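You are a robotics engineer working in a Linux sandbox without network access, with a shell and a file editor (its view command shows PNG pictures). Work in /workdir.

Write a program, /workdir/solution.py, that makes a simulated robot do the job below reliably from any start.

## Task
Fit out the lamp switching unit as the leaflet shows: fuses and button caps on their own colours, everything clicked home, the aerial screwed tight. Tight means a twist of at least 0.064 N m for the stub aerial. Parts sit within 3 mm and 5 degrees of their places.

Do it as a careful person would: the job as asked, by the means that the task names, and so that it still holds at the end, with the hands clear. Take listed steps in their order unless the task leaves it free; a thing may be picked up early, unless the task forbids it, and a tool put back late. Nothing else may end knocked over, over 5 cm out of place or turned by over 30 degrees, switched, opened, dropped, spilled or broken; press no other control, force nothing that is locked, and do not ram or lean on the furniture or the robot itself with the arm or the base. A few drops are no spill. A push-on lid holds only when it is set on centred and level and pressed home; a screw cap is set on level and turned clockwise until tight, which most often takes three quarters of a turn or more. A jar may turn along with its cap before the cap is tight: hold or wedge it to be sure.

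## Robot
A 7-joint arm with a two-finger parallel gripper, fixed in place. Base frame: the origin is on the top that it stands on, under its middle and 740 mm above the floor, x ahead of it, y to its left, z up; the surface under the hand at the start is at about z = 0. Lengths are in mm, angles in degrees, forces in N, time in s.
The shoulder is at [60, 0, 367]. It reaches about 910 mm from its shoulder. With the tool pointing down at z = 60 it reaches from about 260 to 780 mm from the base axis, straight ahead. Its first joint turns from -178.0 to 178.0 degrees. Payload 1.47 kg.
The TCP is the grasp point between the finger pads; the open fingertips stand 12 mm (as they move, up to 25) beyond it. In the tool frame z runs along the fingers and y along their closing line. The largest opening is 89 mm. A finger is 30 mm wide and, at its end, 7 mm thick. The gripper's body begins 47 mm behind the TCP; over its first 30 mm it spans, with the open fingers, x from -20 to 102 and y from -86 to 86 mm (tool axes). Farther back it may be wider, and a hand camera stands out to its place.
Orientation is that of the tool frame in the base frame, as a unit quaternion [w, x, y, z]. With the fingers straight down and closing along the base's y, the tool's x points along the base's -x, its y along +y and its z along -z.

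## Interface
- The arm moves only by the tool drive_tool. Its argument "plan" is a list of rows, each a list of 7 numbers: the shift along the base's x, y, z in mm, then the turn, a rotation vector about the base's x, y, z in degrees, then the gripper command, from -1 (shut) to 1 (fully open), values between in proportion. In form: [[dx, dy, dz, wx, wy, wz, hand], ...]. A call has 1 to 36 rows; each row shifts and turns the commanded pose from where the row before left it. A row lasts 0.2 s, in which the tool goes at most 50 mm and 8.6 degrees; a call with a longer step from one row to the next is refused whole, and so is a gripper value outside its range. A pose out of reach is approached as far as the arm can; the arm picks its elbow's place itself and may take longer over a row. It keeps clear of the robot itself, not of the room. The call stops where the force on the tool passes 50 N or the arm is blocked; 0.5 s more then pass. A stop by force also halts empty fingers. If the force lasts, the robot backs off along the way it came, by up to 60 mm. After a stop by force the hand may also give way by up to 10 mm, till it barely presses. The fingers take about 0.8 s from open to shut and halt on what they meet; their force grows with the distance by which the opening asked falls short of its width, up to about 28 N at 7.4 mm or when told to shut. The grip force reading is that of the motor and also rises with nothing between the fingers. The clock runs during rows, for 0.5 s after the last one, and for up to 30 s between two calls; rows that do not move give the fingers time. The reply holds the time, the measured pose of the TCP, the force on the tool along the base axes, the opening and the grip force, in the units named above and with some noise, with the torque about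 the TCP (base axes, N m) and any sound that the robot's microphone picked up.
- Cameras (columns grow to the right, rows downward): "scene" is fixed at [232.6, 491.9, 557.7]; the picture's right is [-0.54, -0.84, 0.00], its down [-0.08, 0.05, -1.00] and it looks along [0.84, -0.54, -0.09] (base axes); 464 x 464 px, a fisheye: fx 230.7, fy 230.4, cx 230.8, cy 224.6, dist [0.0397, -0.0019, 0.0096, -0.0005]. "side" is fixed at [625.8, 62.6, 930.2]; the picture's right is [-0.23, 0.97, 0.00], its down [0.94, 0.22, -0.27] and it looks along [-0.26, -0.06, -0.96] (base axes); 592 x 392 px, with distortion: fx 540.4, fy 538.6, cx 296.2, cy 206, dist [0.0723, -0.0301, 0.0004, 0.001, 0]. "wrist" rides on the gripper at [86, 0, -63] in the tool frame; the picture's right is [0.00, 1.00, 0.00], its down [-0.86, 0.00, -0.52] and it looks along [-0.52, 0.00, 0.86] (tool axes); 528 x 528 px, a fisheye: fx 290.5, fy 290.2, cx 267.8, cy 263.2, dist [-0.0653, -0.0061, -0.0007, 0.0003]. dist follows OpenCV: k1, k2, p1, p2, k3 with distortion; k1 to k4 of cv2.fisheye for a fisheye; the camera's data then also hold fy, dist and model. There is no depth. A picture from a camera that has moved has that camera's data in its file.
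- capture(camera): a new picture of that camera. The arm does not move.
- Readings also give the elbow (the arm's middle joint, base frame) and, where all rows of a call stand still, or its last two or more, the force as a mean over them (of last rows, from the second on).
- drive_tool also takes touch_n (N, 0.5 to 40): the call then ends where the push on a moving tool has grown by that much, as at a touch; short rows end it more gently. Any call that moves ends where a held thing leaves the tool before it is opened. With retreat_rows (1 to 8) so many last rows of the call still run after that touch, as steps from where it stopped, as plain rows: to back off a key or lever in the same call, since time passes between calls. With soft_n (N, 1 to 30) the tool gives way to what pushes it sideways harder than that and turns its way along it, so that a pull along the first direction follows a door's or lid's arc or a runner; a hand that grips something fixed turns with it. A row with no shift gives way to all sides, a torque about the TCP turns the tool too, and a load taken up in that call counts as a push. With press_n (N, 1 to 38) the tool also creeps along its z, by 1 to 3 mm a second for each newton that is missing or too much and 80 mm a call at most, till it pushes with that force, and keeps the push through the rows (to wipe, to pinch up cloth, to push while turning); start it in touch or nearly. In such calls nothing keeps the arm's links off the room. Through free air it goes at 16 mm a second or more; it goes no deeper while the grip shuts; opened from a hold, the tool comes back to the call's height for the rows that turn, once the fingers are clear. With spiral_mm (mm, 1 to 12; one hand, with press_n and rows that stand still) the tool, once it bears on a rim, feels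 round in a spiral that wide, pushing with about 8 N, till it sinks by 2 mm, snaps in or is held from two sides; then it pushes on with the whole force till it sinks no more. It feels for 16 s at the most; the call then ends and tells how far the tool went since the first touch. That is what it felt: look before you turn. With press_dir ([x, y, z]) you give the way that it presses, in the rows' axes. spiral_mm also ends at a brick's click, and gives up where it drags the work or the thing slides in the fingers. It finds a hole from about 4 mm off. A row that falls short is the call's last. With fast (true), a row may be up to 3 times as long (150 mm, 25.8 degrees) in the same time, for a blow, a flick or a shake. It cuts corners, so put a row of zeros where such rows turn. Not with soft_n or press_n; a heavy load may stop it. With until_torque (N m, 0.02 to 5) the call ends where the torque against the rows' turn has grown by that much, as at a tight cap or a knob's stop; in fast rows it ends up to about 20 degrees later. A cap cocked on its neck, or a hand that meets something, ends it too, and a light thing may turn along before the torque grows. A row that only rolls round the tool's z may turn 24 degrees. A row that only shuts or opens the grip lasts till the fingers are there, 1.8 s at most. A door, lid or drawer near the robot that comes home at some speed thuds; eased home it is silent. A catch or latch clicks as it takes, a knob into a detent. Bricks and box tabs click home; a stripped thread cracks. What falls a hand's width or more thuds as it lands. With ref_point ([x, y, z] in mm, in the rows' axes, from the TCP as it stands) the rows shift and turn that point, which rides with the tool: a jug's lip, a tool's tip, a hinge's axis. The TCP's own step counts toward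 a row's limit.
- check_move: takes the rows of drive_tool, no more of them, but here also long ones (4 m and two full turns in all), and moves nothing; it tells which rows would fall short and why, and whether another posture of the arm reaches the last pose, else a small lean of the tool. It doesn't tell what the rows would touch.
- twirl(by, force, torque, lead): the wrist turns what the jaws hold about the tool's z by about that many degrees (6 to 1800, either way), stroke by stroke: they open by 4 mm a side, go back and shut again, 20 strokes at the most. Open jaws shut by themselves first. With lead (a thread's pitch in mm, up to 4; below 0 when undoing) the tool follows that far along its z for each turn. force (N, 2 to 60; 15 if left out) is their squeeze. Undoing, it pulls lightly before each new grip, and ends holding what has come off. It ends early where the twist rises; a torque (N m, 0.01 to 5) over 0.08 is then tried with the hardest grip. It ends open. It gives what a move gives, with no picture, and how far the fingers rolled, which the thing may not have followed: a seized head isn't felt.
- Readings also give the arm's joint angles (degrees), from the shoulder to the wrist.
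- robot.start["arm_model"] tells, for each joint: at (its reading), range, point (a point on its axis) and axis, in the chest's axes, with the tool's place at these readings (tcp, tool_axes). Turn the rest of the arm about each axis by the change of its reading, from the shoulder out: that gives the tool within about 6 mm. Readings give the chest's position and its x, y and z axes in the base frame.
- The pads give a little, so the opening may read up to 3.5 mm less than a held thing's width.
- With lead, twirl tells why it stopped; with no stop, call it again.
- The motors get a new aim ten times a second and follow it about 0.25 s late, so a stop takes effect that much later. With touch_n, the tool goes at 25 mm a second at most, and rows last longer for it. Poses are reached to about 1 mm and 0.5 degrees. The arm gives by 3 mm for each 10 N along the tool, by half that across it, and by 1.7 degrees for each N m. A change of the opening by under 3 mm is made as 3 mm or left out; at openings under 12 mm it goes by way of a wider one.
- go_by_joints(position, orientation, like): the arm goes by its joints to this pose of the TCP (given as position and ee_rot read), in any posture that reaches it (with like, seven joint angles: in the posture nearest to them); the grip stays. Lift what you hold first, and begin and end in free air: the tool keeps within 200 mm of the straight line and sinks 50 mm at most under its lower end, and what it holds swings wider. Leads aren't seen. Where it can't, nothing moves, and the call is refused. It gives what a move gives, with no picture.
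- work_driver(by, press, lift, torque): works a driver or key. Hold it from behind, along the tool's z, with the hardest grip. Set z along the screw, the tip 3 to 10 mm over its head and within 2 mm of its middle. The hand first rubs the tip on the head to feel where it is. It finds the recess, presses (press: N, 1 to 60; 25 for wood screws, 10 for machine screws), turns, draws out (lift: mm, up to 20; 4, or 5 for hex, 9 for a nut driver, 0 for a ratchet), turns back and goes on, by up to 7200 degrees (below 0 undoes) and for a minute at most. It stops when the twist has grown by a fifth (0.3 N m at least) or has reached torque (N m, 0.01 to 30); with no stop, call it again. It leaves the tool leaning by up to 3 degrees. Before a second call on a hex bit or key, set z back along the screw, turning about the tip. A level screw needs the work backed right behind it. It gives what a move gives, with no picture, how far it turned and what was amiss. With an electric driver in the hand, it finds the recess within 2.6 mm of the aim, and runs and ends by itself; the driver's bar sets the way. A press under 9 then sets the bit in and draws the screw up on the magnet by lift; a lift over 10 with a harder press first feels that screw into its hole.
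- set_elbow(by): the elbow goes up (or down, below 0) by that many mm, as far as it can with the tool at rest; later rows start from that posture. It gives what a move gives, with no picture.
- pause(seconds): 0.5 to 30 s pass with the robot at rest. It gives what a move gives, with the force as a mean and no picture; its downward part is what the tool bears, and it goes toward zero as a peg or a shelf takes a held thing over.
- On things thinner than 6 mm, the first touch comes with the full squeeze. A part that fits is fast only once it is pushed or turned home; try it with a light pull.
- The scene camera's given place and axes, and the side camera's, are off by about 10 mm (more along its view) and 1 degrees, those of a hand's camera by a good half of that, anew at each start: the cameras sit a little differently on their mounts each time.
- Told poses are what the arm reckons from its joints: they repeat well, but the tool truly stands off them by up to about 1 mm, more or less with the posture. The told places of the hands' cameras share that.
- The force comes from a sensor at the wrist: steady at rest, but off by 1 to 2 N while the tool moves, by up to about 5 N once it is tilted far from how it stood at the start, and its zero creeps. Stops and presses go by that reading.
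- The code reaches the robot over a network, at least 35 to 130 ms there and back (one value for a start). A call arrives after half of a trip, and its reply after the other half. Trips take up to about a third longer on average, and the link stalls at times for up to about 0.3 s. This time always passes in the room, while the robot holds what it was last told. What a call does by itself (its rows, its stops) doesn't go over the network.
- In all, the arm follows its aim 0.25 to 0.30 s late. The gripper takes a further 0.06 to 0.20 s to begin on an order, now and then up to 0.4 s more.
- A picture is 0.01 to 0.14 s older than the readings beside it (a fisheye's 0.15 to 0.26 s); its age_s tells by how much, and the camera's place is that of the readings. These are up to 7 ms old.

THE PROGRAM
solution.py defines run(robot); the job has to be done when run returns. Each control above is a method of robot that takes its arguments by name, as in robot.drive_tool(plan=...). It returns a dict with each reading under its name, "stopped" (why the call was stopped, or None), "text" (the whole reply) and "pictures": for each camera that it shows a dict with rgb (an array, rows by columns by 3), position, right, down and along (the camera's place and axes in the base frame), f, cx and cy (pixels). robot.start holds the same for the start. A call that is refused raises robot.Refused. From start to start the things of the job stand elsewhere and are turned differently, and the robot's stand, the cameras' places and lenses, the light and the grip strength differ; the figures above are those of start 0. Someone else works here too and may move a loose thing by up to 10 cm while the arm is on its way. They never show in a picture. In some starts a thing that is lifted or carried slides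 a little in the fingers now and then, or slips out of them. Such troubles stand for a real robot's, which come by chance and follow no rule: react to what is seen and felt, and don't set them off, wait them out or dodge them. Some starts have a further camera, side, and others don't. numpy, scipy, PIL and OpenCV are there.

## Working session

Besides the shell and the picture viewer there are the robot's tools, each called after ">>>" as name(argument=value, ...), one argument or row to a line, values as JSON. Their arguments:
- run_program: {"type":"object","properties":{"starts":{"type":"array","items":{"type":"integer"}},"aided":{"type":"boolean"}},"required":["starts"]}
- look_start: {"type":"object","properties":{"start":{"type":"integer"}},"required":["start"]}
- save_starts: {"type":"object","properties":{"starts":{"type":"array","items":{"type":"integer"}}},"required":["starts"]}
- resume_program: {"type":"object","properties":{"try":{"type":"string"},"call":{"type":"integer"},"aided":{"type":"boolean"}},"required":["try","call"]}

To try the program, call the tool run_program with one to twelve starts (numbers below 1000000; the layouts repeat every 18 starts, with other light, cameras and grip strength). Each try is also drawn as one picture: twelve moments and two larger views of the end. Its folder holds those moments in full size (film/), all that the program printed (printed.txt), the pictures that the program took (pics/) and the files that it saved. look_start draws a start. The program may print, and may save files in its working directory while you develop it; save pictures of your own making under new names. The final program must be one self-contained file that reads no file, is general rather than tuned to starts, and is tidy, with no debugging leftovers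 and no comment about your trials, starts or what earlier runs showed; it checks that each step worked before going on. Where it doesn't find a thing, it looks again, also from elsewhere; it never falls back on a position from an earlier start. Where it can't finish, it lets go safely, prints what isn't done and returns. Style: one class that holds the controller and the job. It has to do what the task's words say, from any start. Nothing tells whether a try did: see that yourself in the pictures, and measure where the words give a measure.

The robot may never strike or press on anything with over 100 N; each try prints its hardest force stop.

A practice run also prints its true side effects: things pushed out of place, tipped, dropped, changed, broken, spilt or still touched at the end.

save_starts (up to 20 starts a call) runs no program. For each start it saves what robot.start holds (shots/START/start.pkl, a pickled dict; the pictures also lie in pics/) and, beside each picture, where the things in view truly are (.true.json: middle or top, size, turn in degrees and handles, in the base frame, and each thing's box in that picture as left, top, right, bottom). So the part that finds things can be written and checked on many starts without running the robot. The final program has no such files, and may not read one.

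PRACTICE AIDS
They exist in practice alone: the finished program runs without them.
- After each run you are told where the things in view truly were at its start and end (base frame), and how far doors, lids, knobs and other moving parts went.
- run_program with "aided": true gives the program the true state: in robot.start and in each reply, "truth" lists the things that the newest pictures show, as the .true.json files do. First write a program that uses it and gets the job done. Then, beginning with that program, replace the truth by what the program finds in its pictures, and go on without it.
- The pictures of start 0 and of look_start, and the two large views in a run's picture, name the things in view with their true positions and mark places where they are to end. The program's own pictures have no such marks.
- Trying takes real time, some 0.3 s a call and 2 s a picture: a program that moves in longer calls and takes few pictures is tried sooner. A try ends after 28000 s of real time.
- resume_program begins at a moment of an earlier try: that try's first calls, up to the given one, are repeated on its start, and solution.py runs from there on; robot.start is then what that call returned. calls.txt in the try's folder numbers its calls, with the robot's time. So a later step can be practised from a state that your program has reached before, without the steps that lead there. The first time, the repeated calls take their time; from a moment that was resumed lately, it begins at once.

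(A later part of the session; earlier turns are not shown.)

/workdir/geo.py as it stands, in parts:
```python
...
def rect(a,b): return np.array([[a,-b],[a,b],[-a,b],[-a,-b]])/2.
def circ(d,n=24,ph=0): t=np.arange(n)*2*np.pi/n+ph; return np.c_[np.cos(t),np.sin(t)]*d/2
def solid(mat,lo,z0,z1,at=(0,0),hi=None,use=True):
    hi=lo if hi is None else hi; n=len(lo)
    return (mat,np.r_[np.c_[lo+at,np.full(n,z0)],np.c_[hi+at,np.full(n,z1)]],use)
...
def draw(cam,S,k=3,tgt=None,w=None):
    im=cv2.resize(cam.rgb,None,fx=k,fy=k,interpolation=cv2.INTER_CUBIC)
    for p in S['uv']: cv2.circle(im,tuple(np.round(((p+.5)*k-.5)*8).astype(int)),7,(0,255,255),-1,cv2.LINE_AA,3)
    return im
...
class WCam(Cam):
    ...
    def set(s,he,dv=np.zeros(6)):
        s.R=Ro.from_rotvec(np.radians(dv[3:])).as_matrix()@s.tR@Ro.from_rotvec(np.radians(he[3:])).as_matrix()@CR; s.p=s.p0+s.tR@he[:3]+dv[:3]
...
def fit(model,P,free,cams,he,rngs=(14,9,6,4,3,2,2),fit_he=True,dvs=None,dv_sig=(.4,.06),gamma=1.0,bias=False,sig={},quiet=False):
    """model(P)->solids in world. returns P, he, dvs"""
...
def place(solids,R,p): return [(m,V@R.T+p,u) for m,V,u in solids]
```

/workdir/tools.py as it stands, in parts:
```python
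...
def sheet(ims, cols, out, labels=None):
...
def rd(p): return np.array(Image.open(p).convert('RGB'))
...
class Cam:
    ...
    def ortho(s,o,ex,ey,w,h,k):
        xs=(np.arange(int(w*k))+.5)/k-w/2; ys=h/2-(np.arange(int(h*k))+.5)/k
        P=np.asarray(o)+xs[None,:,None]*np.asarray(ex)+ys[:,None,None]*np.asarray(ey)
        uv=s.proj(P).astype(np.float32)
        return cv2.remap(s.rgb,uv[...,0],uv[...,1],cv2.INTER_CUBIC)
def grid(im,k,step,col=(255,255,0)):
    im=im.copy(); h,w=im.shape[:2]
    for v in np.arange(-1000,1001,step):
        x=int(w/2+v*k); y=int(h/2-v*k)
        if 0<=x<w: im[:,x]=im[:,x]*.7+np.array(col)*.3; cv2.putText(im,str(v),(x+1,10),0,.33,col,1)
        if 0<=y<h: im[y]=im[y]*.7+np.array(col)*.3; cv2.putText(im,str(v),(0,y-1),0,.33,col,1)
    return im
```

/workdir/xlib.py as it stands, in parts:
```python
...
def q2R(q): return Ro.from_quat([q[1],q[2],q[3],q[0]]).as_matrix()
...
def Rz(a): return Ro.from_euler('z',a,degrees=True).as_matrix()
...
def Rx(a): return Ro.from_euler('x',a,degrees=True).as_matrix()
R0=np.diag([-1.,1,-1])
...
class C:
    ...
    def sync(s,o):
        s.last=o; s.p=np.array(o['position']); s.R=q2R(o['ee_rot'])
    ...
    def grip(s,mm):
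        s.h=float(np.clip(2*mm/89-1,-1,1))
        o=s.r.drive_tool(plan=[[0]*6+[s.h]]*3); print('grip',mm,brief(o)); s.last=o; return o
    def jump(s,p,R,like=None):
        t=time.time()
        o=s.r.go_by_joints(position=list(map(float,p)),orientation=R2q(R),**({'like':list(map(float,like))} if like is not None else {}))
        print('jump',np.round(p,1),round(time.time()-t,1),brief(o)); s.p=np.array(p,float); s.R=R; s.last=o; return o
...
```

View /workdir/tmp/a.png

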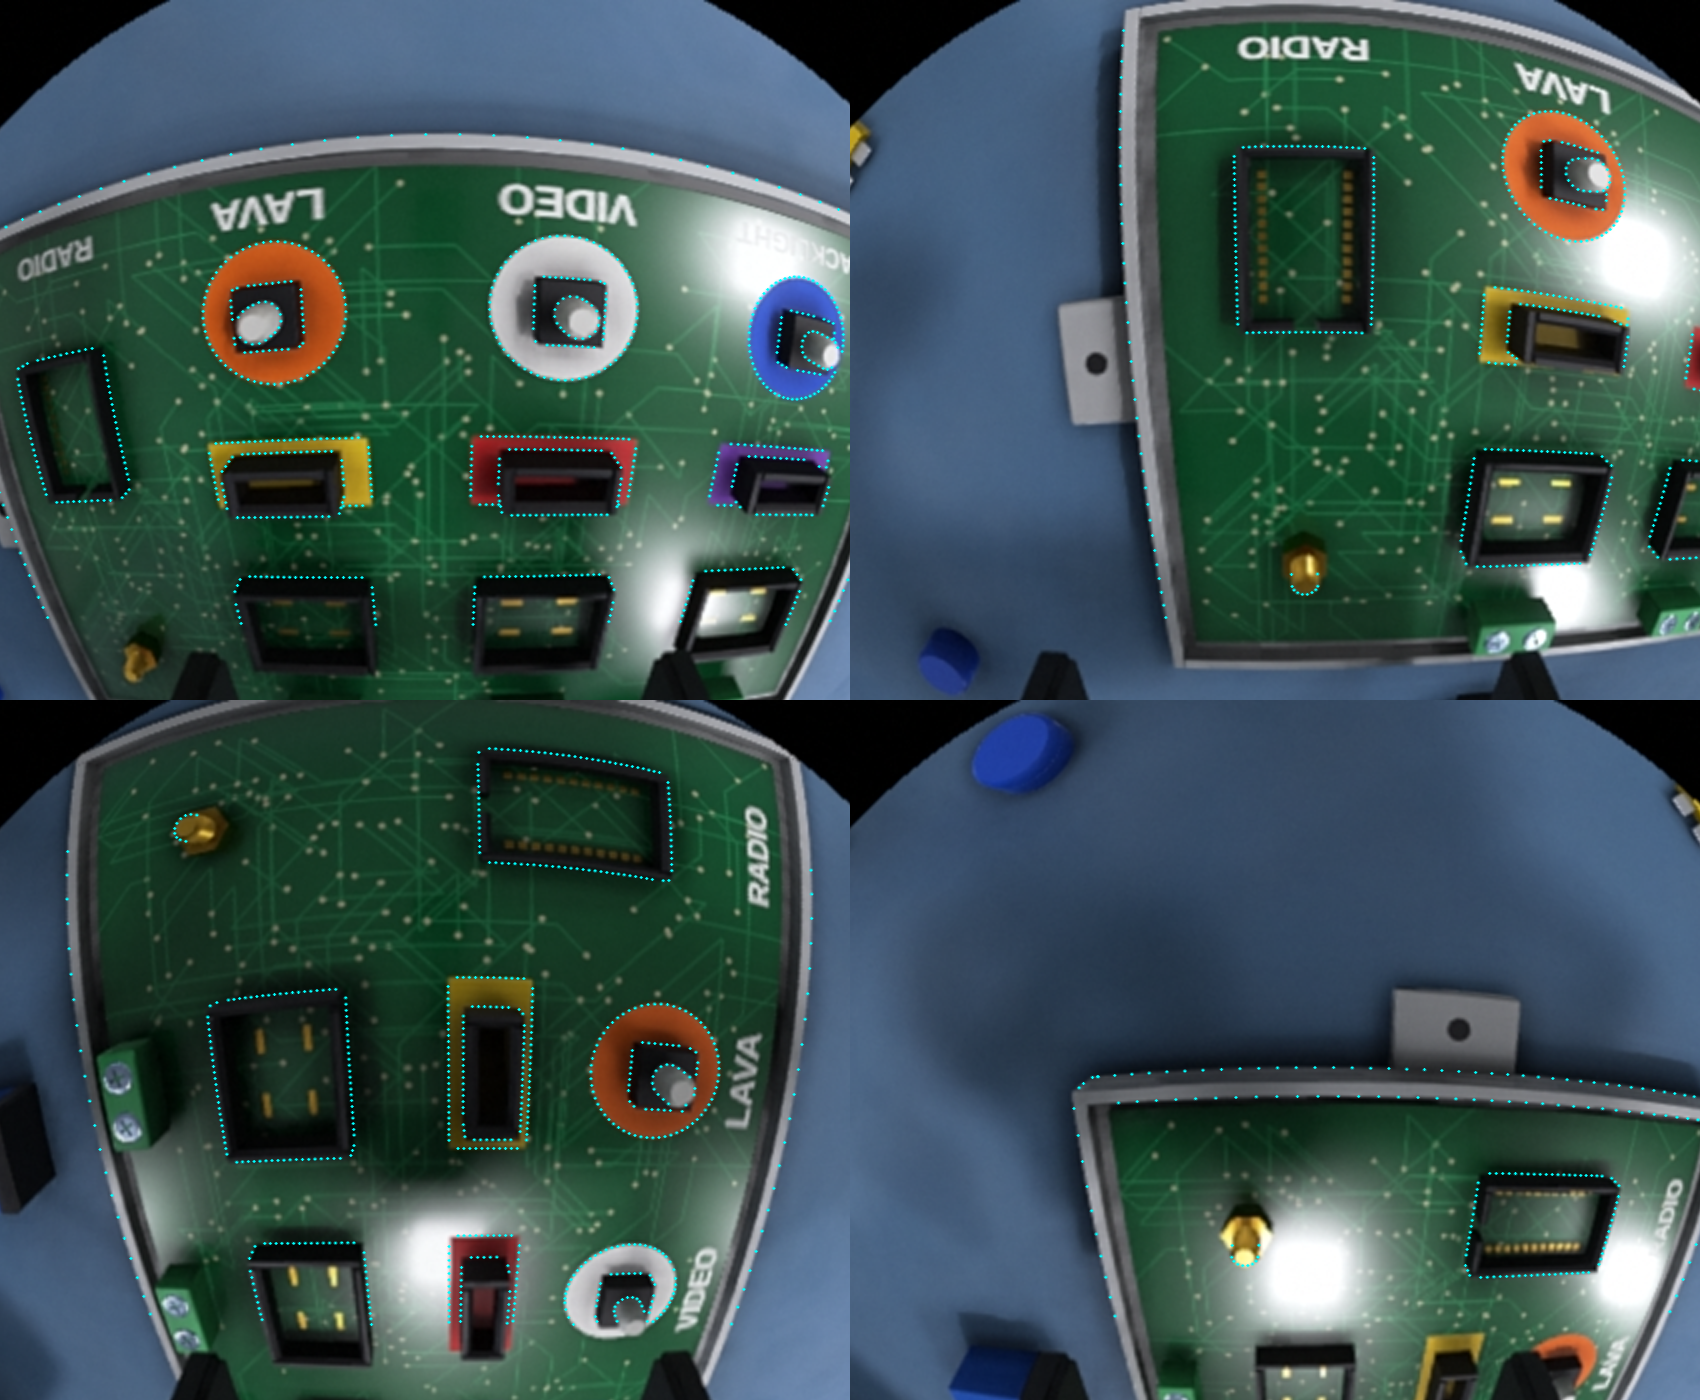

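```bash
cd /workdir; cat > m2.py <<'E'
from m1 import *
from xlib import Rx,Ry
P1,he1=pickle.load(open('tmp/m1.pkl','rb'))
G=[k for k in P if k not in ('tv','tw','th','tz','hd','hz','Bw','Bh','ct')]
cams2=[WCam(x) for x in sorted(glob.glob('runs/006_start0/pics/*wrist.json'))[9:]]
cams=[WCam(x) for x in sorted(glob.glob('runs/005_start0/pics/*wrist.json'))[22:]]
for gam in (1.6,2.2):
    Q,he,dv,SS=fit(unit,dict(P1,X=296.5,Y=-207.1),G,cams2,he1,rngs=(4,3,2,2),gamma=gam,dv_sig=(.3,.04))
print(dv.round(2))
Q1,he2,dv,SS=fit(unit,dict(P1,zb=Q['zb']),[k for k in G if k!='zb'],cams,he,rngs=(4,3,2,2),gamma=2.2,dv_sig=(.3,.04))
f=sorted(glob.glob('runs/005_start0/pics/*wrist.json'))[1:22]
def lying(S,g,h): return place(place(S,Rx(90),[0,0,0]),Rz(g.yaw),[g.X,g.Y,h])
def relay(P):
    g=type('o',(),P); return lying([solid('black',rect(g.bw,g.bt),-g.L/2,-g.L/2+g.b),solid('blue',rect(g.w,g.t),-g.L/2+g.b,g.L/2)],g,g.h)
def fuse(col):
    def m(P):
        g=type('o',(),P); return lying([solid(col,rect(g.w,g.t),-g.L/2+g.b,g.L/2)]+[solid('metal',rect(g.bw,g.bt),-g.L/2,-g.L/2+g.b,(k*g.bx,0)) for k in (-1,1)],g,g.h)
    return m
def cap(P):
    g=type('o',(),P); return place([solid('blue',circ(g.d,32),0,g.h,hi=circ(g.d2,32))],np.eye(3),[g.X,g.Y,0])
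def aerial(P):
    g=type('o',(),P); S=[solid('brass',circ(g.nd),0,g.nl),solid('black',circ(g.d0),g.nl,g.l1,hi=circ(g.d1)),solid('black',circ(g.d1),g.l1,g.l2,hi=circ(g.d2)),solid('black',circ(g.d2),g.l2,g.L,hi=circ(g.d3))]
    return place(place(S,np.eye(3),[0,0,-27]),Rz(g.yaw)@Rx(94),[g.X,g.Y,g.h])
def radio(P):
    g=type('o',(),P); return place([solid('black',rect(g.pw,g.pl),0,g.z0),solid('red',rect(g.w,g.l),g.z0,g.z1),solid('metal',rect(g.sw,g.sl),g.z1,g.sz,(0,g.sy)),solid('black',rect(g.cw,g.cw),g.z1,g.z1+1,(0,g.cy))],Rz(g.yaw),[g.X,g.Y,0])
ims=[]
def go(name,m,P,idx,fix=()):
    print('==',name); cs=[WCam(f[i]) for i in idx]; best=None
    for dy in ((0,180) if 'yaw' in P else (0,)):
        Q=dict(P); 
        if dy: Q['yaw']+=dy
        Q,_,_,SS=fit(m,Q,[k for k in ('X','Y','yaw') if k in P],cs,he,rngs=(6,4),fit_he=False,quiet=True,gamma=2.2,sig=dict(X=.5,Y=.5,yaw=1))
        sc=np.mean(np.concatenate([S['w']*(abs(S['r'])<2) for S in SS]))
        if best is None or sc>best[0]: best=(sc,Q)
    Q,_,dv,SS=fit(m,best[1],[k for k in P if k not in fix],cs,he,rngs=(5,4,3,2,2),fit_he=False,gamma=2.2,dv_sig=(.3,.03),sig={k:1 for k in P})
    for c,S in zip(cs,SS):
        u,v=S['uv'].mean(0); r=70; ims.append(cv2.getRectSubPix(draw(c,S,2),(280,280),(2*u,2*v)))
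go('relay',relay,dict(X=560,Y=-147,yaw=-13,h=10.5,bw=28,bt=21,L=35,b=8,w=28,t=21),(0,5,10),('h',))
go('purple',fuse('purple'),dict(X=510,Y=-110,yaw=-44,h=2.6,w=19,t=5.2,L=19.5,b=7,bw=5.2,bt=.8,bx=4.7),(1,6,11),('h','bt'))
go('red',fuse('red'),dict(X=564,Y=-232,yaw=79,h=2.6,w=19,t=5.2,L=19.5,b=7,bw=5.2,bt=.8,bx=4.7),(2,7,12),('h','bt'))
go('aerial',aerial,dict(X=502,Y=-254,yaw=-106,h=5.6,nd=14,nl=9,d0=12,l1=24,d1=11,l2=52,d2=7.5,L=54,d3=5),(3,8,13),('l1','l2'))
go('cap',cap,dict(X=384,Y=74,d=20,d2=20,h=13),(4,9,14))
go('radio',radio,dict(X=665,Y=-149,yaw=-42,pw=19,pl=31,z0=7,w=24,l=40,z1=8.6,sw=16,sl=16,sz=11.5,sy=-8,cw=7,cy=10),(16,18,20))
sheet(ims,6,'tmp/a.png')
pickle.dump((Q1,he),open('tmp/m2.pkl','wb'))
E
time python3 m2.py | grep -v '^he\|mad' 
```

```text
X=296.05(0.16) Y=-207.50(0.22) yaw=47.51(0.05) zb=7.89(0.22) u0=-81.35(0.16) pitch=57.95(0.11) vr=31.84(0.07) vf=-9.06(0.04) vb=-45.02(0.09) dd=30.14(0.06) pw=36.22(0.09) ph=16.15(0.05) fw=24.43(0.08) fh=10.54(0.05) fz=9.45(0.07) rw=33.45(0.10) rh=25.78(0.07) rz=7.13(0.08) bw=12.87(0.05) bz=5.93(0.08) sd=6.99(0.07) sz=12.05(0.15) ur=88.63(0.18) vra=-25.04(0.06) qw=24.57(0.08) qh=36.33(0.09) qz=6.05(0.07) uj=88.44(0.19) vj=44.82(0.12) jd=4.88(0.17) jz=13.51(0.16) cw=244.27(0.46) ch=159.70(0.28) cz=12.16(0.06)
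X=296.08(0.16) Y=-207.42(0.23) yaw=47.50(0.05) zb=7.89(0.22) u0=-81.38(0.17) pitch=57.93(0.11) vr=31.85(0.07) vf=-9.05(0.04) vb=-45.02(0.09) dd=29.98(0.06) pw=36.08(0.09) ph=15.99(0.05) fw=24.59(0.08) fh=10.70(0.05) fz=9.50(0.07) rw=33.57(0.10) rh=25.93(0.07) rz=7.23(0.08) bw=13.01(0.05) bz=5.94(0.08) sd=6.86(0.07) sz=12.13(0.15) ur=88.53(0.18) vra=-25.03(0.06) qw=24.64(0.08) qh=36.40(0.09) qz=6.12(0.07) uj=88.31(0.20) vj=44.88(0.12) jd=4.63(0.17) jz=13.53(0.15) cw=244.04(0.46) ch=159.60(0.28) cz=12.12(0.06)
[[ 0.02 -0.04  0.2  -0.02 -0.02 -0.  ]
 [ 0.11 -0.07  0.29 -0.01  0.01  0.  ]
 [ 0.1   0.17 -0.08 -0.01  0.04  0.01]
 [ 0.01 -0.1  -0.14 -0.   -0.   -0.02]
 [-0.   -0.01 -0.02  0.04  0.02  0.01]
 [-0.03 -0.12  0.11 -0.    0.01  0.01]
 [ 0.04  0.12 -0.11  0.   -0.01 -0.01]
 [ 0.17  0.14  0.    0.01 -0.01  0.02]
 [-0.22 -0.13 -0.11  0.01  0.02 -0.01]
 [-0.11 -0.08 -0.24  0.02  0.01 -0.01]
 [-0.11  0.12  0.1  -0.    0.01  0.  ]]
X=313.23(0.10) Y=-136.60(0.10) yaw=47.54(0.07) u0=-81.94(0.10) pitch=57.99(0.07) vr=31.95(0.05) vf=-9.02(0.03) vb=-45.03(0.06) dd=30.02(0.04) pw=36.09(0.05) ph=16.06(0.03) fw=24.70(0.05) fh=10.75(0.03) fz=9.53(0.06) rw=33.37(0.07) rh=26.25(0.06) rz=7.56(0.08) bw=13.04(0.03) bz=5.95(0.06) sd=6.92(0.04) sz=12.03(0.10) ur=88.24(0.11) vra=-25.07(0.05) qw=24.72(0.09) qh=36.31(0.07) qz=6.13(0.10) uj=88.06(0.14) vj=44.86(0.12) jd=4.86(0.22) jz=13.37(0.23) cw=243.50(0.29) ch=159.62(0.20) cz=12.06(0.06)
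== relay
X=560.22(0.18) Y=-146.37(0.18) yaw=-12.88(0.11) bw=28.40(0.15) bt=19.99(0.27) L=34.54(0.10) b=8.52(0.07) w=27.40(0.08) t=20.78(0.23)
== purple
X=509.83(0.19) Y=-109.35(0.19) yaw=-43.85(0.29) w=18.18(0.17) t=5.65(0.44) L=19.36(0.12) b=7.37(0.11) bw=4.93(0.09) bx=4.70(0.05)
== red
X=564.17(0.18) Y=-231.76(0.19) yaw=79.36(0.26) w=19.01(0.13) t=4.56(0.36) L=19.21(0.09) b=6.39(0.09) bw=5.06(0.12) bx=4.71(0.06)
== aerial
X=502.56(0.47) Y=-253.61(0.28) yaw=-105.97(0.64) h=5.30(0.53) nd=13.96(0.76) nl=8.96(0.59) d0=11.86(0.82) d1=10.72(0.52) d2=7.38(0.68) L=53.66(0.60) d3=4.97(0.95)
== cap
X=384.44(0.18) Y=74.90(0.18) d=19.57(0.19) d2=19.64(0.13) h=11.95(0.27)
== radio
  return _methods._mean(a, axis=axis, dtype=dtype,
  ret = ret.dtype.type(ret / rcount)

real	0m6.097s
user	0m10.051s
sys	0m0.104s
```

View /workdir/tmp/a.png

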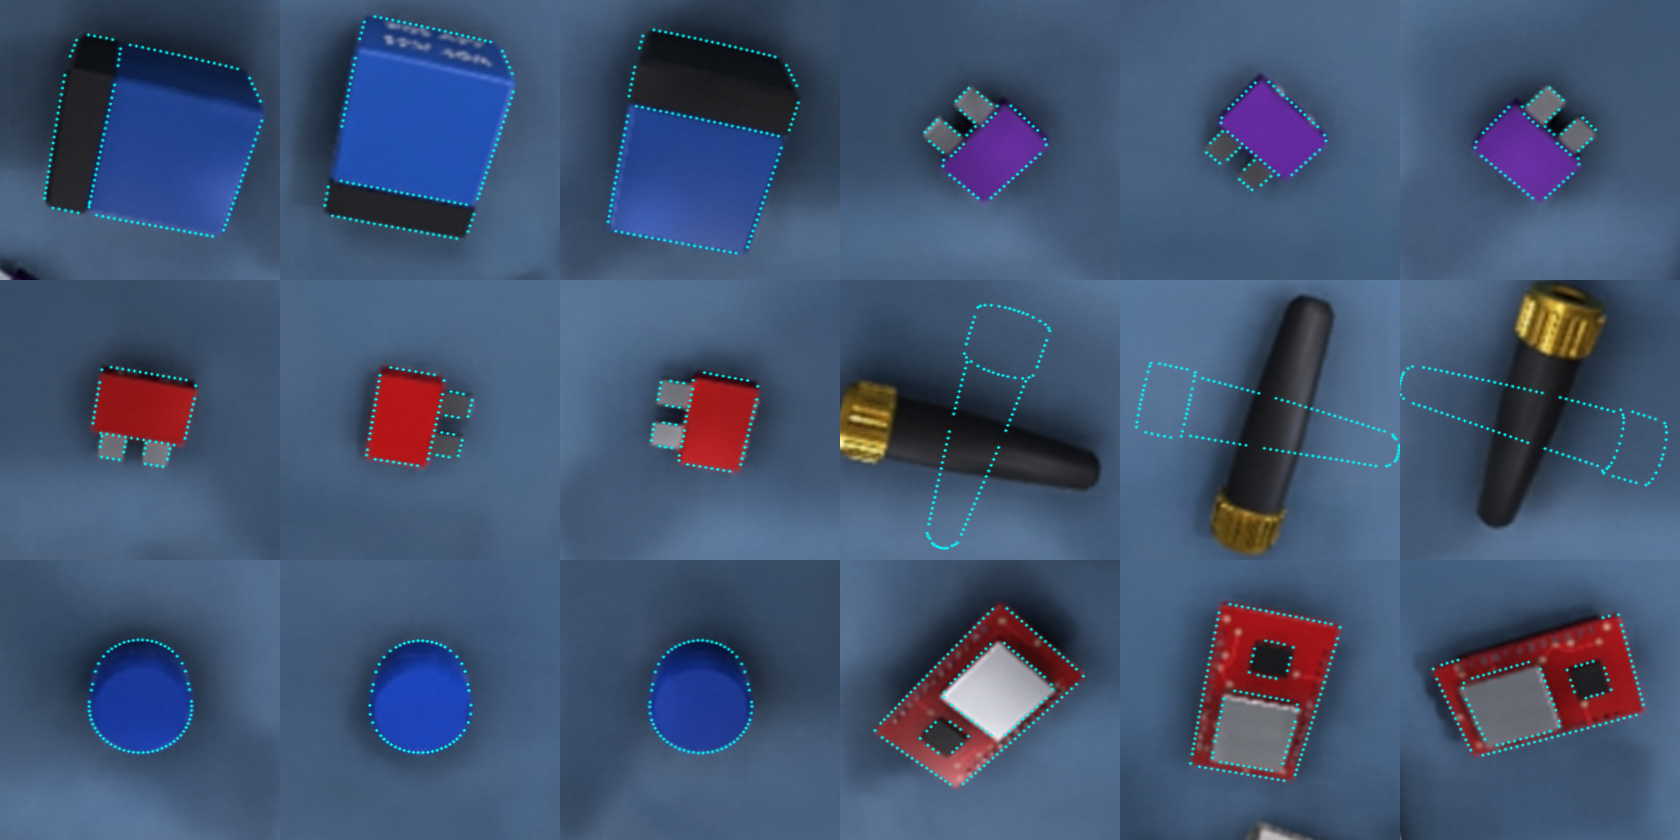

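```bash
cd /workdir
cat > m3.py <<'E'
from m1 import *
from xlib import Rx,Ry
Q1,he=pickle.load(open('tmp/m2.pkl','rb')); print(he)
f=sorted(glob.glob('runs/005_start0/pics/*wrist.json'))[1:22]
def aerial(P):
    g=type('o',(),P); S=[solid('brass',circ(g.nd),0,g.nl),solid('black',circ(g.d0),g.nl,g.l1,hi=circ(g.d1)),solid('black',circ(g.d1),g.l1,g.l2,hi=circ(g.d2)),solid('black',circ(g.d2),g.l2,g.L,hi=circ(g.d3))]
    return place(place(S,np.eye(3),[0,0,-27]),Rz(g.yaw)@Rx(94),[g.X,g.Y,g.h])
cs=[WCam(f[i]) for i in (3,8,13)]
P=dict(X=502,Y=-254,yaw=-16,h=5.3,nd=14,nl=9,d0=12,l1=24,d1=11,l2=52,d2=7.5,L=54,d3=5)
Q,_,_,SS=fit(aerial,P,['X','Y','yaw'],cs,he,rngs=(9,6,4),fit_he=False,quiet=True,gamma=2.2)
Q,_,dv,SS=fit(aerial,Q,[k for k in P if k not in ('l2',)],cs,he,rngs=(5,4,3,2,2),fit_he=False,gamma=2.2,dv_sig=(.3,.03),sig={k:2 for k in P})
ims=[]
for c,S in zip(cs,SS):
    u,v=S['uv'].mean(0); ims.append(cv2.getRectSubPix(draw(c,S,2),(400,400),(2*u,2*v)))
# rack
cs=[WCam(f[i]) for i in (15,17,19)]
for c in cs: c.set(he)
def rack(P):
    g=type('o',(),P); return place([solid('rack',rect(g.l,g.w),0,g.h)]+[solid('black',rect(g.a,g.b),g.h,g.z,(k*g.p,0),use=False) for k in (-1,0,1)],Rz(g.yaw),[g.X,g.Y,0])
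ims.append(grid(cs[0].ortho([660,-300,3],Rz(-43)@[1,0,0],Rz(-43)@[0,1,0],200,200,2),2,20))
ims.append(grid(cs[1].ortho([660,-300,3],Rz(-43)@[1,0,0],Rz(-43)@[0,1,0],200,200,2),2,20))
ims.append(grid(cs[1].ortho([660,-300,13],Rz(-43)@[1,0,0],Rz(-43)@[0,1,0],200,200,2),2,20))
for s in (0,4,13,14):
    ims.append(grid(Cam(f'shots/{s}/pics/000_side.json').ortho([0,0,100],[1,0,0],[0,1,0],400,400,1),1,40))
c=WCam('runs/002_start0/pics/011_wrist.json'); c.set(he)
ims.append(grid(c.ortho([0,0,100],[1,0,0],[0,1,0],400,400,1),1,40))
ims.append(grid(c.ortho([0,0,0],[1,0,0],[0,1,0],400,400,1),1,40))
sheet(ims,4,'tmp/a.png')
E
python3 m3.py
```

```text
[ 8.39 -0.78 -6.68 -0.08 -0.36  0.07]
5 326 mad 0.233; 4 331 mad 0.218; 3 327 mad 0.215; 2 328 mad 0.203; 2 329 mad 0.209; 
X=502.20(0.18) Y=-253.82(0.20) yaw=-16.07(0.08) h=6.09(0.33) nd=14.83(0.11) nl=9.15(0.09) d0=12.99(0.16) l1=24.72(1.24) d1=12.82(0.16) d2=9.01(0.13) L=53.71(0.18) d3=6.38(0.43)
he [ 8.39 -0.78 -6.68 -0.08 -0.36  0.07] [0. 0. 0. 0. 0. 0.]
```

View /workdir/tmp/a.png

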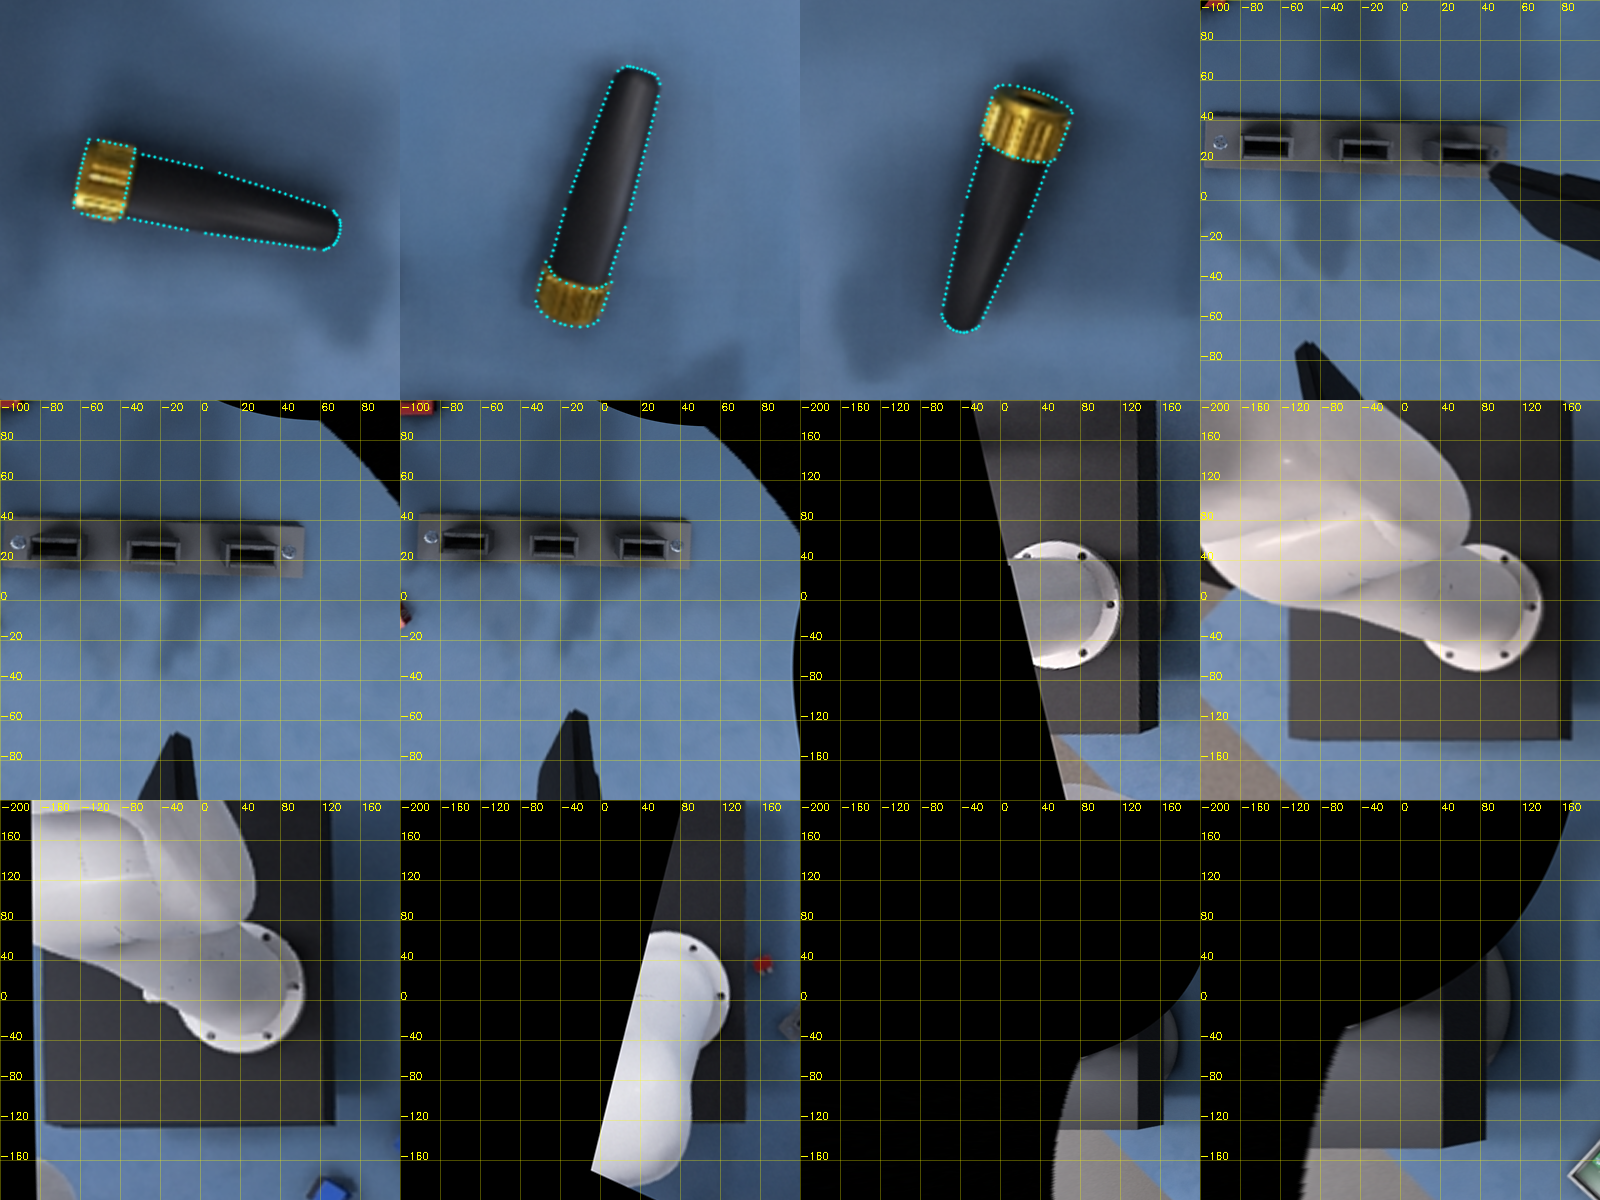

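```bash
cd /workdir
cat > x1.py <<'E'
import sys; sys.path.insert(0,'/workdir')
import pickle, geo, m1
Q1,HE=pickle.load(open('/workdir/tmp/m2.pkl','rb'))
def tipz(g): return 12+np.sqrt(55**2-(g/2-9)**2)-42.04
def unit_pose(c,guess=None):
    pic=c.cap(); best=None
    for XY in ([guess] if guess is not None else [(313.2,-136.6),(296.5,-207.1)]):
        cam=geo.WCam(pic); Q,_,_,S=geo.fit(m1.unit,dict(Q1,X=XY[0],Y=XY[1]),['X','Y','yaw'],[cam],HE,rngs=(9,6,4,2),fit_he=False,quiet=True,gamma=2.2,dv_sig=(.1,.02))
        m=np.median(abs(S[0]['r']))
        if best is None or m<best[0]: best=(m,np.array([Q['X'],Q['Y'],0]),Rz(Q['yaw']))
    print('unit',best[0],best[1]); return best[1:]
def grasp(t,camhigh,a0,n0,gap):
    """part frame: x=width,y=n (up face when lying),z=a. returns tool R,p in part frame"""
    t=np.radians(t); a=np.array([0,0,1.]); n=np.array([0,1.,0])
    z=-(np.sin(t)*a+np.cos(t)*n); up=-np.cos(t)*a+np.sin(t)*n
    x=up if camhigh else -up
    R=np.array([x,np.cross(z,x),z]).T
    return R,a0*a+n0*n+16*up-tipz(gap)*z
def fine(c,p,R=None):
    c.sync(c.last); c.go(p,R,v=False); o=c.r.pause(seconds=.5); c.last=o
    e=np.array(p)-o['position']; print('   err',e,np.round(Ro.from_matrix(c.R@q2R(o['ee_rot']).T).as_rotvec(degrees=True),2))
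def run(robot):
    c=C(robot)
    c.jump([450,-150,250],Rz(180)@R0,[-20,0,0,130,0,50,0])
    # purple fuse
    Rp=Rz(-43.85)@Rx(90); pp=np.array([509.83,-109.35,2.6])-Rp@[0,0,9.75]
    Rg,pg=grasp(57,True,17.5,-2.6-0.3,19)
    R=Rp@Rg; p=pp+Rp@pg
    print(R,p)
    c.grip(30)
    c.jump(p+[0,0,90],R); c.cap()
    c.go(p+[0,0,12],v=False); c.cap()
    o=c.go(p+[0,0,-3],step=1,touch_n=3); print('expected',p)
    c.sync(robot.pause(seconds=.5)); c.go(c.p+[0,0,.7]); c.cap(); c.grip(0); c.cap()
    c.go(c.p+[0,0,40]); c.cap(); c.cap('side')
    c.go(c.p+[0,0,40])
    Rp=Rz(47.5); R=Rp@Rz(180)@Rg
    c.jump([330,-230,110],R); U,RU=unit_pose(c)
E
cat xlib.py x1.py > solution.py
```

```text
(no output)
```

>>> run_program(
  starts=[0],
  aided=true,
)

```text
start 0: the program ran to its end; ended at 26 s after 18 calls; force stops 0; side effects: sw fuse back is still touched; picture: runs/007_start0/film.png
truly, at the start (base frame, mm): lamp switching unit middle [313.0, -137.0, 11.0], turned 47.0 degrees; relay middle [238.0, -36.0, 11.0], turned -134.0 degrees; relay middle [305.0, 128.0, 11.0], turned 77.0 degrees; relay middle [560.0, -147.0, 11.0], turned -13.0 degrees; purple fuse middle [510.0, -110.0, 3.0], turned -44.0 degrees; red fuse middle [564.0, -232.0, 3.0], turned 79.0 degrees; yellow fuse middle [504.0, -34.0, 3.0], turned 89.0 degrees; blue button cap middle [384.0, 74.0, 7.0], turned 19.0 degrees; white button cap middle [220.0, 73.0, 7.0], turned -3.0 degrees; orange button cap middle [248.0, 200.0, 7.0], turned -37.0 degrees; radio board middle [665.0, -149.0, 6.0], turned -42.0 degrees; stub aerial middle [502.0, -254.0, 6.0], turned -106.0 degrees; leaflet middle [649.0, 115.0, 133.0], turned -57.0 degrees
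truly, at the end (base frame, mm): lamp switching unit middle [313.0, -137.0, 11.0], turned 47.0 degrees; relay middle [238.0, -36.0, 11.0], turned -134.0 degrees; relay middle [305.0, 128.0, 11.0], turned 77.0 degrees; relay middle [560.0, -147.0, 11.0], turned -13.0 degrees; purple fuse middle [311.0, -214.0, 90.0], turned -133.0 degrees; red fuse middle [564.0, -232.0, 3.0], turned 79.0 degrees; yellow fuse middle [504.0, -34.0, 3.0], turned 89.0 degrees; blue button cap middle [384.0, 74.0, 7.0], turned 19.0 degrees; white button cap middle [220.0, 73.0, 7.0], turned -3.0 degrees; orange button cap middle [248.0, 200.0, 7.0], turned -37.0 degrees; radio board middle [665.0, -149.0, 6.0], turned -42.0 degrees; stub aerial middle [502.0, -254.0, 6.0], turned -106.0 degrees
ce: [0.0, -0.3, -0.2] | moment: [0.04, -0.02, 0.01] | finger_gap: 29.9 | gripper_force: 0.1 | joint angles: [-92.6, 45.9, 57.0, 136.0, 52.4, 25.4, -140.9]
go [ 496.  -123.7   23.7] time_s: 14.4 | position: [495.9, -124.0, 26.4] | ee_rot: [-0.188, 0.809, 0.343, 0.439] | wrist_force: [-0.1, 0.1, 0.6] | moment: [0.01, -0.03, 0.0] | finger_gap: 29.9 | gripper_force: 0.1 | joint angles: [-86.6, 62.2, 48.4, 128.7, 49.2, 19.1, -149.0] | joints allow a turn about the tool's z of: [340.0, -110.0] | stopped in row 14: the force on the tool changed by as much as was asked; the commanded pose now lies on the row's line, as far along as the tool got
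expected [ 496.   -123.75   26.71]
go [ 495.9 -124.    27.1] time_s: 16.7 | position: [495.8, -124.1, 27.4] | ee_rot: [-0.188, 0.809, 0.343, 0.438] | wrist_force: [-0.3, -0.1, -0.1] | mean force: [-0.21, -0.11, -0.06] | moment: [0.02, -0.05, -0.01] | finger_gap: 29.9 | gripper_force: 0.0 | joint angles: [-86.6, 62.0, 48.4, 128.8, 49.3, 19.1, -148.9] | joints allow a turn about the tool's z of: [340.0, -110.0]
grip 0 time_s: 18.4 | position: [495.9, -124.1, 27.4] | ee_rot: [-0.188, 0.809, 0.343, 0.438] | wrist_force: [-0.2, 0.0, 0.0] | mean force: [-0.18, -0.13, 0.02] | moment: [0.01, -0.05, -0.03] | finger_gap: 18.7 | gripper_force: 28.2 | joint angles: [-86.6, 62.0, 48.4, 128.8, 49.3, 19.1, -148.9] | joints allow a turn about the tool's z of: [340.0, -110.0]
go [ 495.9 -124.    67.1] time_s: 19.7 | position: [495.4, -123.8, 66.8] | ee_rot: [-0.188, 0.809, 0.343, 0.438] | wrist_force: [-0.1, -0.2, -0.3] | mean force: [-0.16, -0.09, 0.39] | moment: [0.05, -0.04, 0.0] | finger_gap: 18.7 | gripper_force: 27.9 | joint angles: [-89.2, 55.3, 52.1, 132.5, 50.3, 21.1, -145.3] | joints allow a turn about the tool's z of: [330.0, -110.0]
go [ 495.9 -124.   107.1] time_s: 21.0 | position: [495.9, -123.5, 106.8] | ee_rot: [-0.188, 0.809, 0.343, 0.438] | wrist_force: [0.0, -0.1, -0.2] | mean force: [-0.09, -0.1, 0.45] | moment: [0.03, -0.01, 0.0] | finger_gap: 18.7 | gripper_force: 27.8 | joint angles: [-92.2, 48.2, 56.2, 135.5, 51.3, 24.1, -141.4] | joints allow a turn about the tool's z of: [330.0, -120.0]
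jump [ 330 -230  110] 3.5 time_s: 25.4 | position: [329.3, -230.4, 109.5] | ee_rot: [-0.102, 0.894, -0.347, -0.265] | wrist_force: [-0.1, -0.2, 0.0] | moment: [0.02, -0.02, -0.02] | finger_gap: 18.7 | gripper_force: 28.0 | joint angles: [-82.9, 35.6, 43.8, 120.6, -22.7, 69.4, 20.0]
unit 0.24758666817853361 [ 313.34 -136.87    0.  ]
```

```bash
cd /workdir; cat > show.py <<'E'
import sys,glob
from tools import *
# usage: show.py run first last [crop x0 y0 w h scale cols]
run=glob.glob(f'runs/{int(sys.argv[1]):03d}_*')[0]
f=sorted(glob.glob(run+'/pics/*wrist.png')); a,b=int(sys.argv[2]),int(sys.argv[3]); f=f[a:b]
x,y,w,h,k,cols=map(float,sys.argv[4:10]) if len(sys.argv)>4 else (0,0,528,528,.6,5)
sheet([cv2.resize(rd(p)[int(y):int(y+h),int(x):int(x+w)],None,fx=k,fy=k,interpolation=cv2.INTER_CUBIC if k>1 else cv2.INTER_AREA) for p in f],int(cols),'tmp/a.png',[p.split('/')[-1][:-10] for p in f])
E
python3 show.py 7 1 7 144 200 240 200 2 3
```

```text
(no output)
```

View /workdir/tmp/a.png

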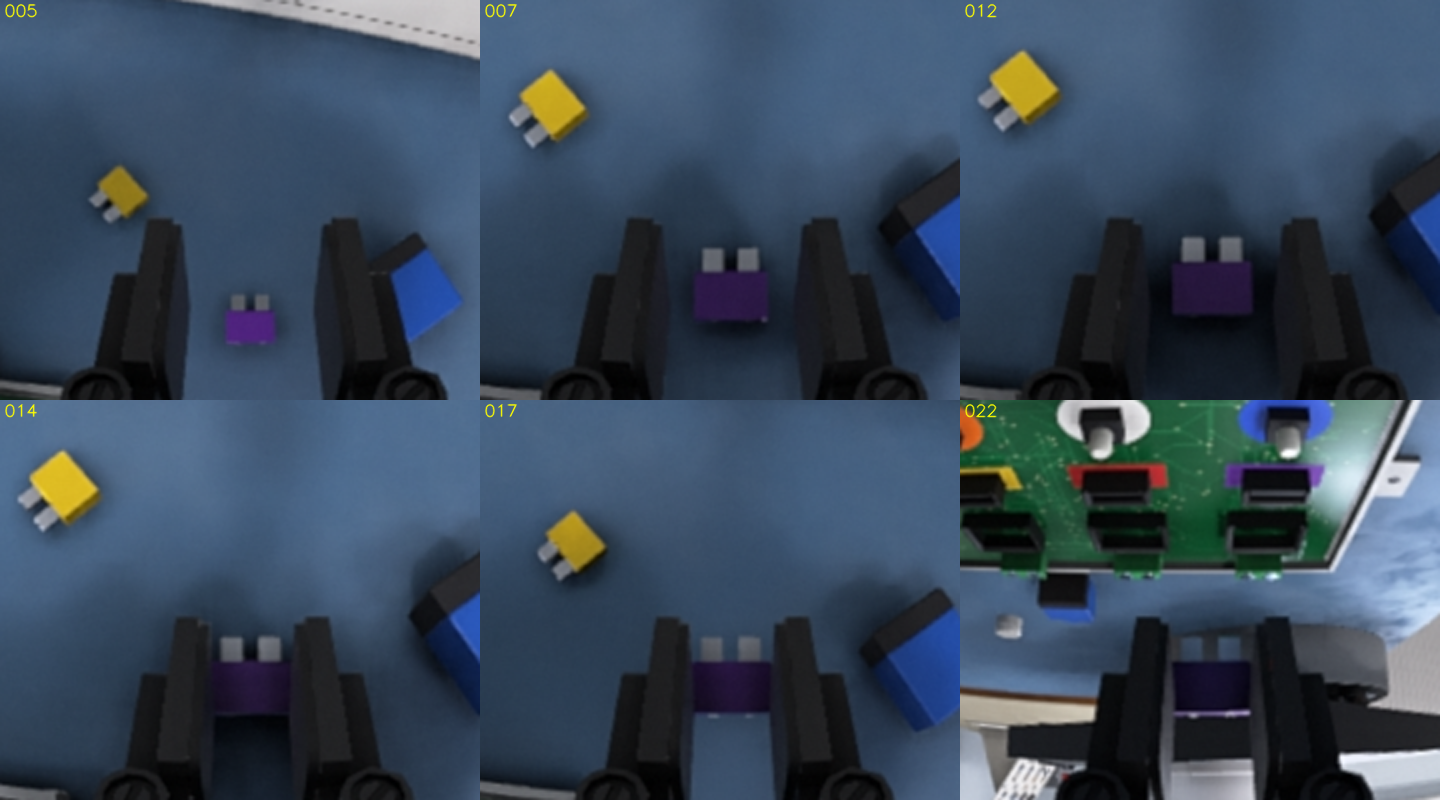

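```bash
cd /workdir; python3 - <<'E'
s=open('x1.py').read()
s=s[:s.index('def run')]
open('xlib2.py','w').write(s+'''
def F(o): return np.array(o.get('mean force',o['wrist_force']))
def steps(c,n,dz=-1,fmax=12,hand=None):
    for i in range(n):
        o=c.r.drive_tool(plan=[[0,0,dz,0,0,0,c.h]]+[[0]*6+[c.h]]*3); c.last=o
        print('  ',o['position'],F(o),o['moment'],o['finger_gap'],[l for l in o['text'].split('\\n') if 'sound' in l or 'heard' in l or 'click' in l],o['stopped'])
        if np.linalg.norm(F(o))>fmax: break
    c.sync(o)
''')
E
cat > x1.py <<'E'
def run(robot):
    c=C(robot); c.h=-1
    U=np.array([313.25,-136.65,0]); RU=Rz(47.54)
    Rp=Rz(-43.85)@Rx(90); pp=np.array([509.83,-109.35,2.6])-Rp@[0,0,9.75]
    Rt=q2R([-0.188, 0.809, 0.343, 0.438]); pt=np.array([495.9,-124.1,27.4])
    Rg=Rp.T@Rt; pg=Rp.T@(pt-pp); print(pg)
    Rp=RU@Rz(180); pp=U+RU@[-82,-9,8]
    R=Rp@Rg; p=pp+Rp@pg; print('home',p)
    fine(c,p+[0,0,35],R); c.cap(); fine(c,p+[0,0,12],R); c.cap()
    steps(c,14); c.cap()
    c.go(c.p+[0,0,.5]); c.grip(30); c.cap(); c.go(c.p+[0,0,30]); c.cap()
    R=Rz(137.54)@R0
    c.go(pp+[0,0,70],R); c.grip(0); fine(c,pp+[0,0,24.3+30],R); c.cap()
    steps(c,22,fmax=25); c.go(c.p+[0,0,30]); c.grip(89); c.go(c.p+Rz(137.54)@[40,0,-15]); c.cap()
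E
cat xlib.py xlib2.py x1.py > solution.py; tail -3 runs/007_start0/calls.txt
```

```text
16 21.0 s drive_tool
17 25.4 s go_by_joints
18 25.5 s capture
```

>>> resume_program(
  try="007_start0",
  call=18,
  aided=true,
)

```text
start 0: the program ran to its end; ended at 96 s after 56 calls; force stops 0; side effects: none; picture: runs/008_start0/film.png
truly, at the start (base frame, mm): lamp switching unit middle [313.0, -137.0, 11.0], turned 47.0 degrees; relay middle [238.0, -36.0, 11.0], turned -134.0 degrees; relay middle [305.0, 128.0, 11.0], turned 77.0 degrees; relay middle [560.0, -147.0, 11.0], turned -13.0 degrees; purple fuse middle [510.0, -110.0, 3.0], turned -44.0 degrees; red fuse middle [564.0, -232.0, 3.0], turned 79.0 degrees; yellow fuse middle [504.0, -34.0, 3.0], turned 89.0 degrees; blue button cap middle [384.0, 74.0, 7.0], turned 19.0 degrees; white button cap middle [220.0, 73.0, 7.0], turned -3.0 degrees; orange button cap middle [248.0, 200.0, 7.0], turned -37.0 degrees; radio board middle [665.0, -149.0, 6.0], turned -42.0 degrees; stub aerial middle [502.0, -254.0, 6.0], turned -106.0 degrees; leaflet middle [649.0, 115.0, 133.0], turned -57.0 degrees
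truly, at the end (base frame, mm): lamp switching unit middle [313.0, -137.0, 11.0], turned 47.0 degrees; relay middle [238.0, -36.0, 11.0], turned -134.0 degrees; relay middle [305.0, 128.0, 11.0], turned 77.0 degrees; relay middle [560.0, -147.0, 11.0], turned -13.0 degrees; purple fuse middle [278.0, -212.0, 15.0], turned -97.0 degrees; red fuse middle [564.0, -232.0, 3.0], turned 79.0 degrees; yellow fuse middle [504.0, -34.0, 3.0], turned 89.0 degrees; blue button cap middle [384.0, 74.0, 7.0], turned 19.0 degrees; white button cap middle [220.0, 73.0, 7.0], turned -3.0 degrees; orange button cap middle [248.0, 200.0, 7.0], turned -37.0 degrees; radio board middle [665.0, -149.0, 6.0], turned -42.0 degrees; stub aerial middle [502.0, -254.0, 6.0], turned -106.0 degrees
0.0 [] None
   [265.2, -203.5, 57.6] [ 0.06 -0.12  1.85] [-0.01, -0.08, -0.01] 0.0 [] None
   [265.5, -203.5, 57.3] [ 0.36 -0.15  3.62] [0.01, -0.1, -0.01] 0.0 [] None
   [265.9, -203.5, 56.8] [1.74 0.07 4.79] [0.03, -0.12, -0.01] 0.0 [] None
   [266.4, -203.7, 56.6] [ 1.96 -0.54  5.6 ] [-0.02, -0.13, 0.0] 0.0 [] None
   [266.9, -204.2, 55.7] [2.88 0.86 8.35] [-0.01, -0.15, 0.02] 0.0 [] None
   [267.1, -204.4, 55.5] [ 3.    1.12 10.38] [-0.02, -0.16, 0.03] 0.0 [] None
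   [267.3, -204.5, 55.3] [ 4.08  1.18 13.44] [-0.04, -0.2, 0.03] 0.0 [] None
   [265.2, -204.0, 50.6] [ 0.17 -0.14  1.2 ] [0.02, -0.05, -0.01] 0.0 [] None
   [265.0, -204.1, 49.7] [-0.08 -0.18  0.11] [0.01, -0.02, -0.01] 0.0 [] None
   [264.8, -203.9, 48.4] [-0.1  -0.11  0.09] [-0.01, -0.02, -0.01] 0.0 [] None
   [264.9, -203.8, 47.5] [-0.15 -0.08  0.1 ] [0.01, -0.02, 0.0] 0.0 [] None
   [264.9, -203.8, 46.3] [-0.18 -0.03  0.16] [-0.02, -0.04, -0.01] 0.0 [] None
   [264.8, -203.8, 45.3] [-0.24 -0.06  0.21] [0.0, -0.06, 0.0] 0.0 [] None
   [265.0, -203.7, 44.2] [-0.23 -0.07  0.28] [0.01, -0.02, -0.01] 0.0 [] None
   [264.9, -203.6, 43.9] [-0.39  0.11  1.43] [0.0, -0.03, -0.01] 0.0 [] None
   [264.8, -203.6, 43.7] [-0.6   0.51  3.81] [-0.01, -0.05, -0.02] 0.0 [] None
   [264.5, -203.8, 43.4] [-1.08  1.22  7.76] [0.0, -0.06, -0.03] 0.0 [] None
   [264.4, -203.8, 43.1] [-1.88  1.84 11.92] [-0.01, -0.08, -0.04] 0.0 [] None
go [ 264.4 -203.8   73.1] time_s: 92.2 | position: [264.8, -203.8, 70.7] | ee_rot: [-0.002, 0.932, -0.363, 0.0] | wrist_force: [-0.1, 0.0, 0.1] | mean force: [-0.25, 0.02, 0.51] | moment: [-0.01, -0.03, 0.0] | finger_gap: 0.0 | gripper_force: 22.2 | joint angles: [-92.3, 12.8, 36.4, 161.8, -43.2, 10.9, 28.7] | joints allow a turn about the tool's z of: [230.0, -220.0]
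grip 89 time_s: 94.4 | position: [264.9, -203.8, 70.5] | ee_rot: [-0.002, 0.932, -0.363, 0.0] | wrist_force: [-0.2, 0.0, 0.0] | mean force: [-0.24, -0.01, 0.02] | moment: [-0.01, -0.05, 0.0] | finger_gap: 88.9 | gripper_force: 0.1 | joint angles: [-92.2, 12.8, 36.3, 161.8, -43.3, 10.9, 28.8] | joints allow a turn about the tool's z of: [230.0, -220.0]
go [ 234.9 -176.8   58.1] time_s: 95.6 | position: [234.8, -176.7, 55.8] | ee_rot: [-0.002, 0.932, -0.363, 0.0] | wrist_force: [-0.2, -0.3, 0.3] | mean force: [-0.62, 0.36, 0.06] | moment: [0.04, -0.05, 0.0] | finger_gap: 88.9 | gripper_force: 0.1 | joint angles: [-81.2, 13.2, 19.2, 165.6, -63.1, 4.7, 43.2] | joints allow a turn about the tool's z of: [230.0, -230.0]
```

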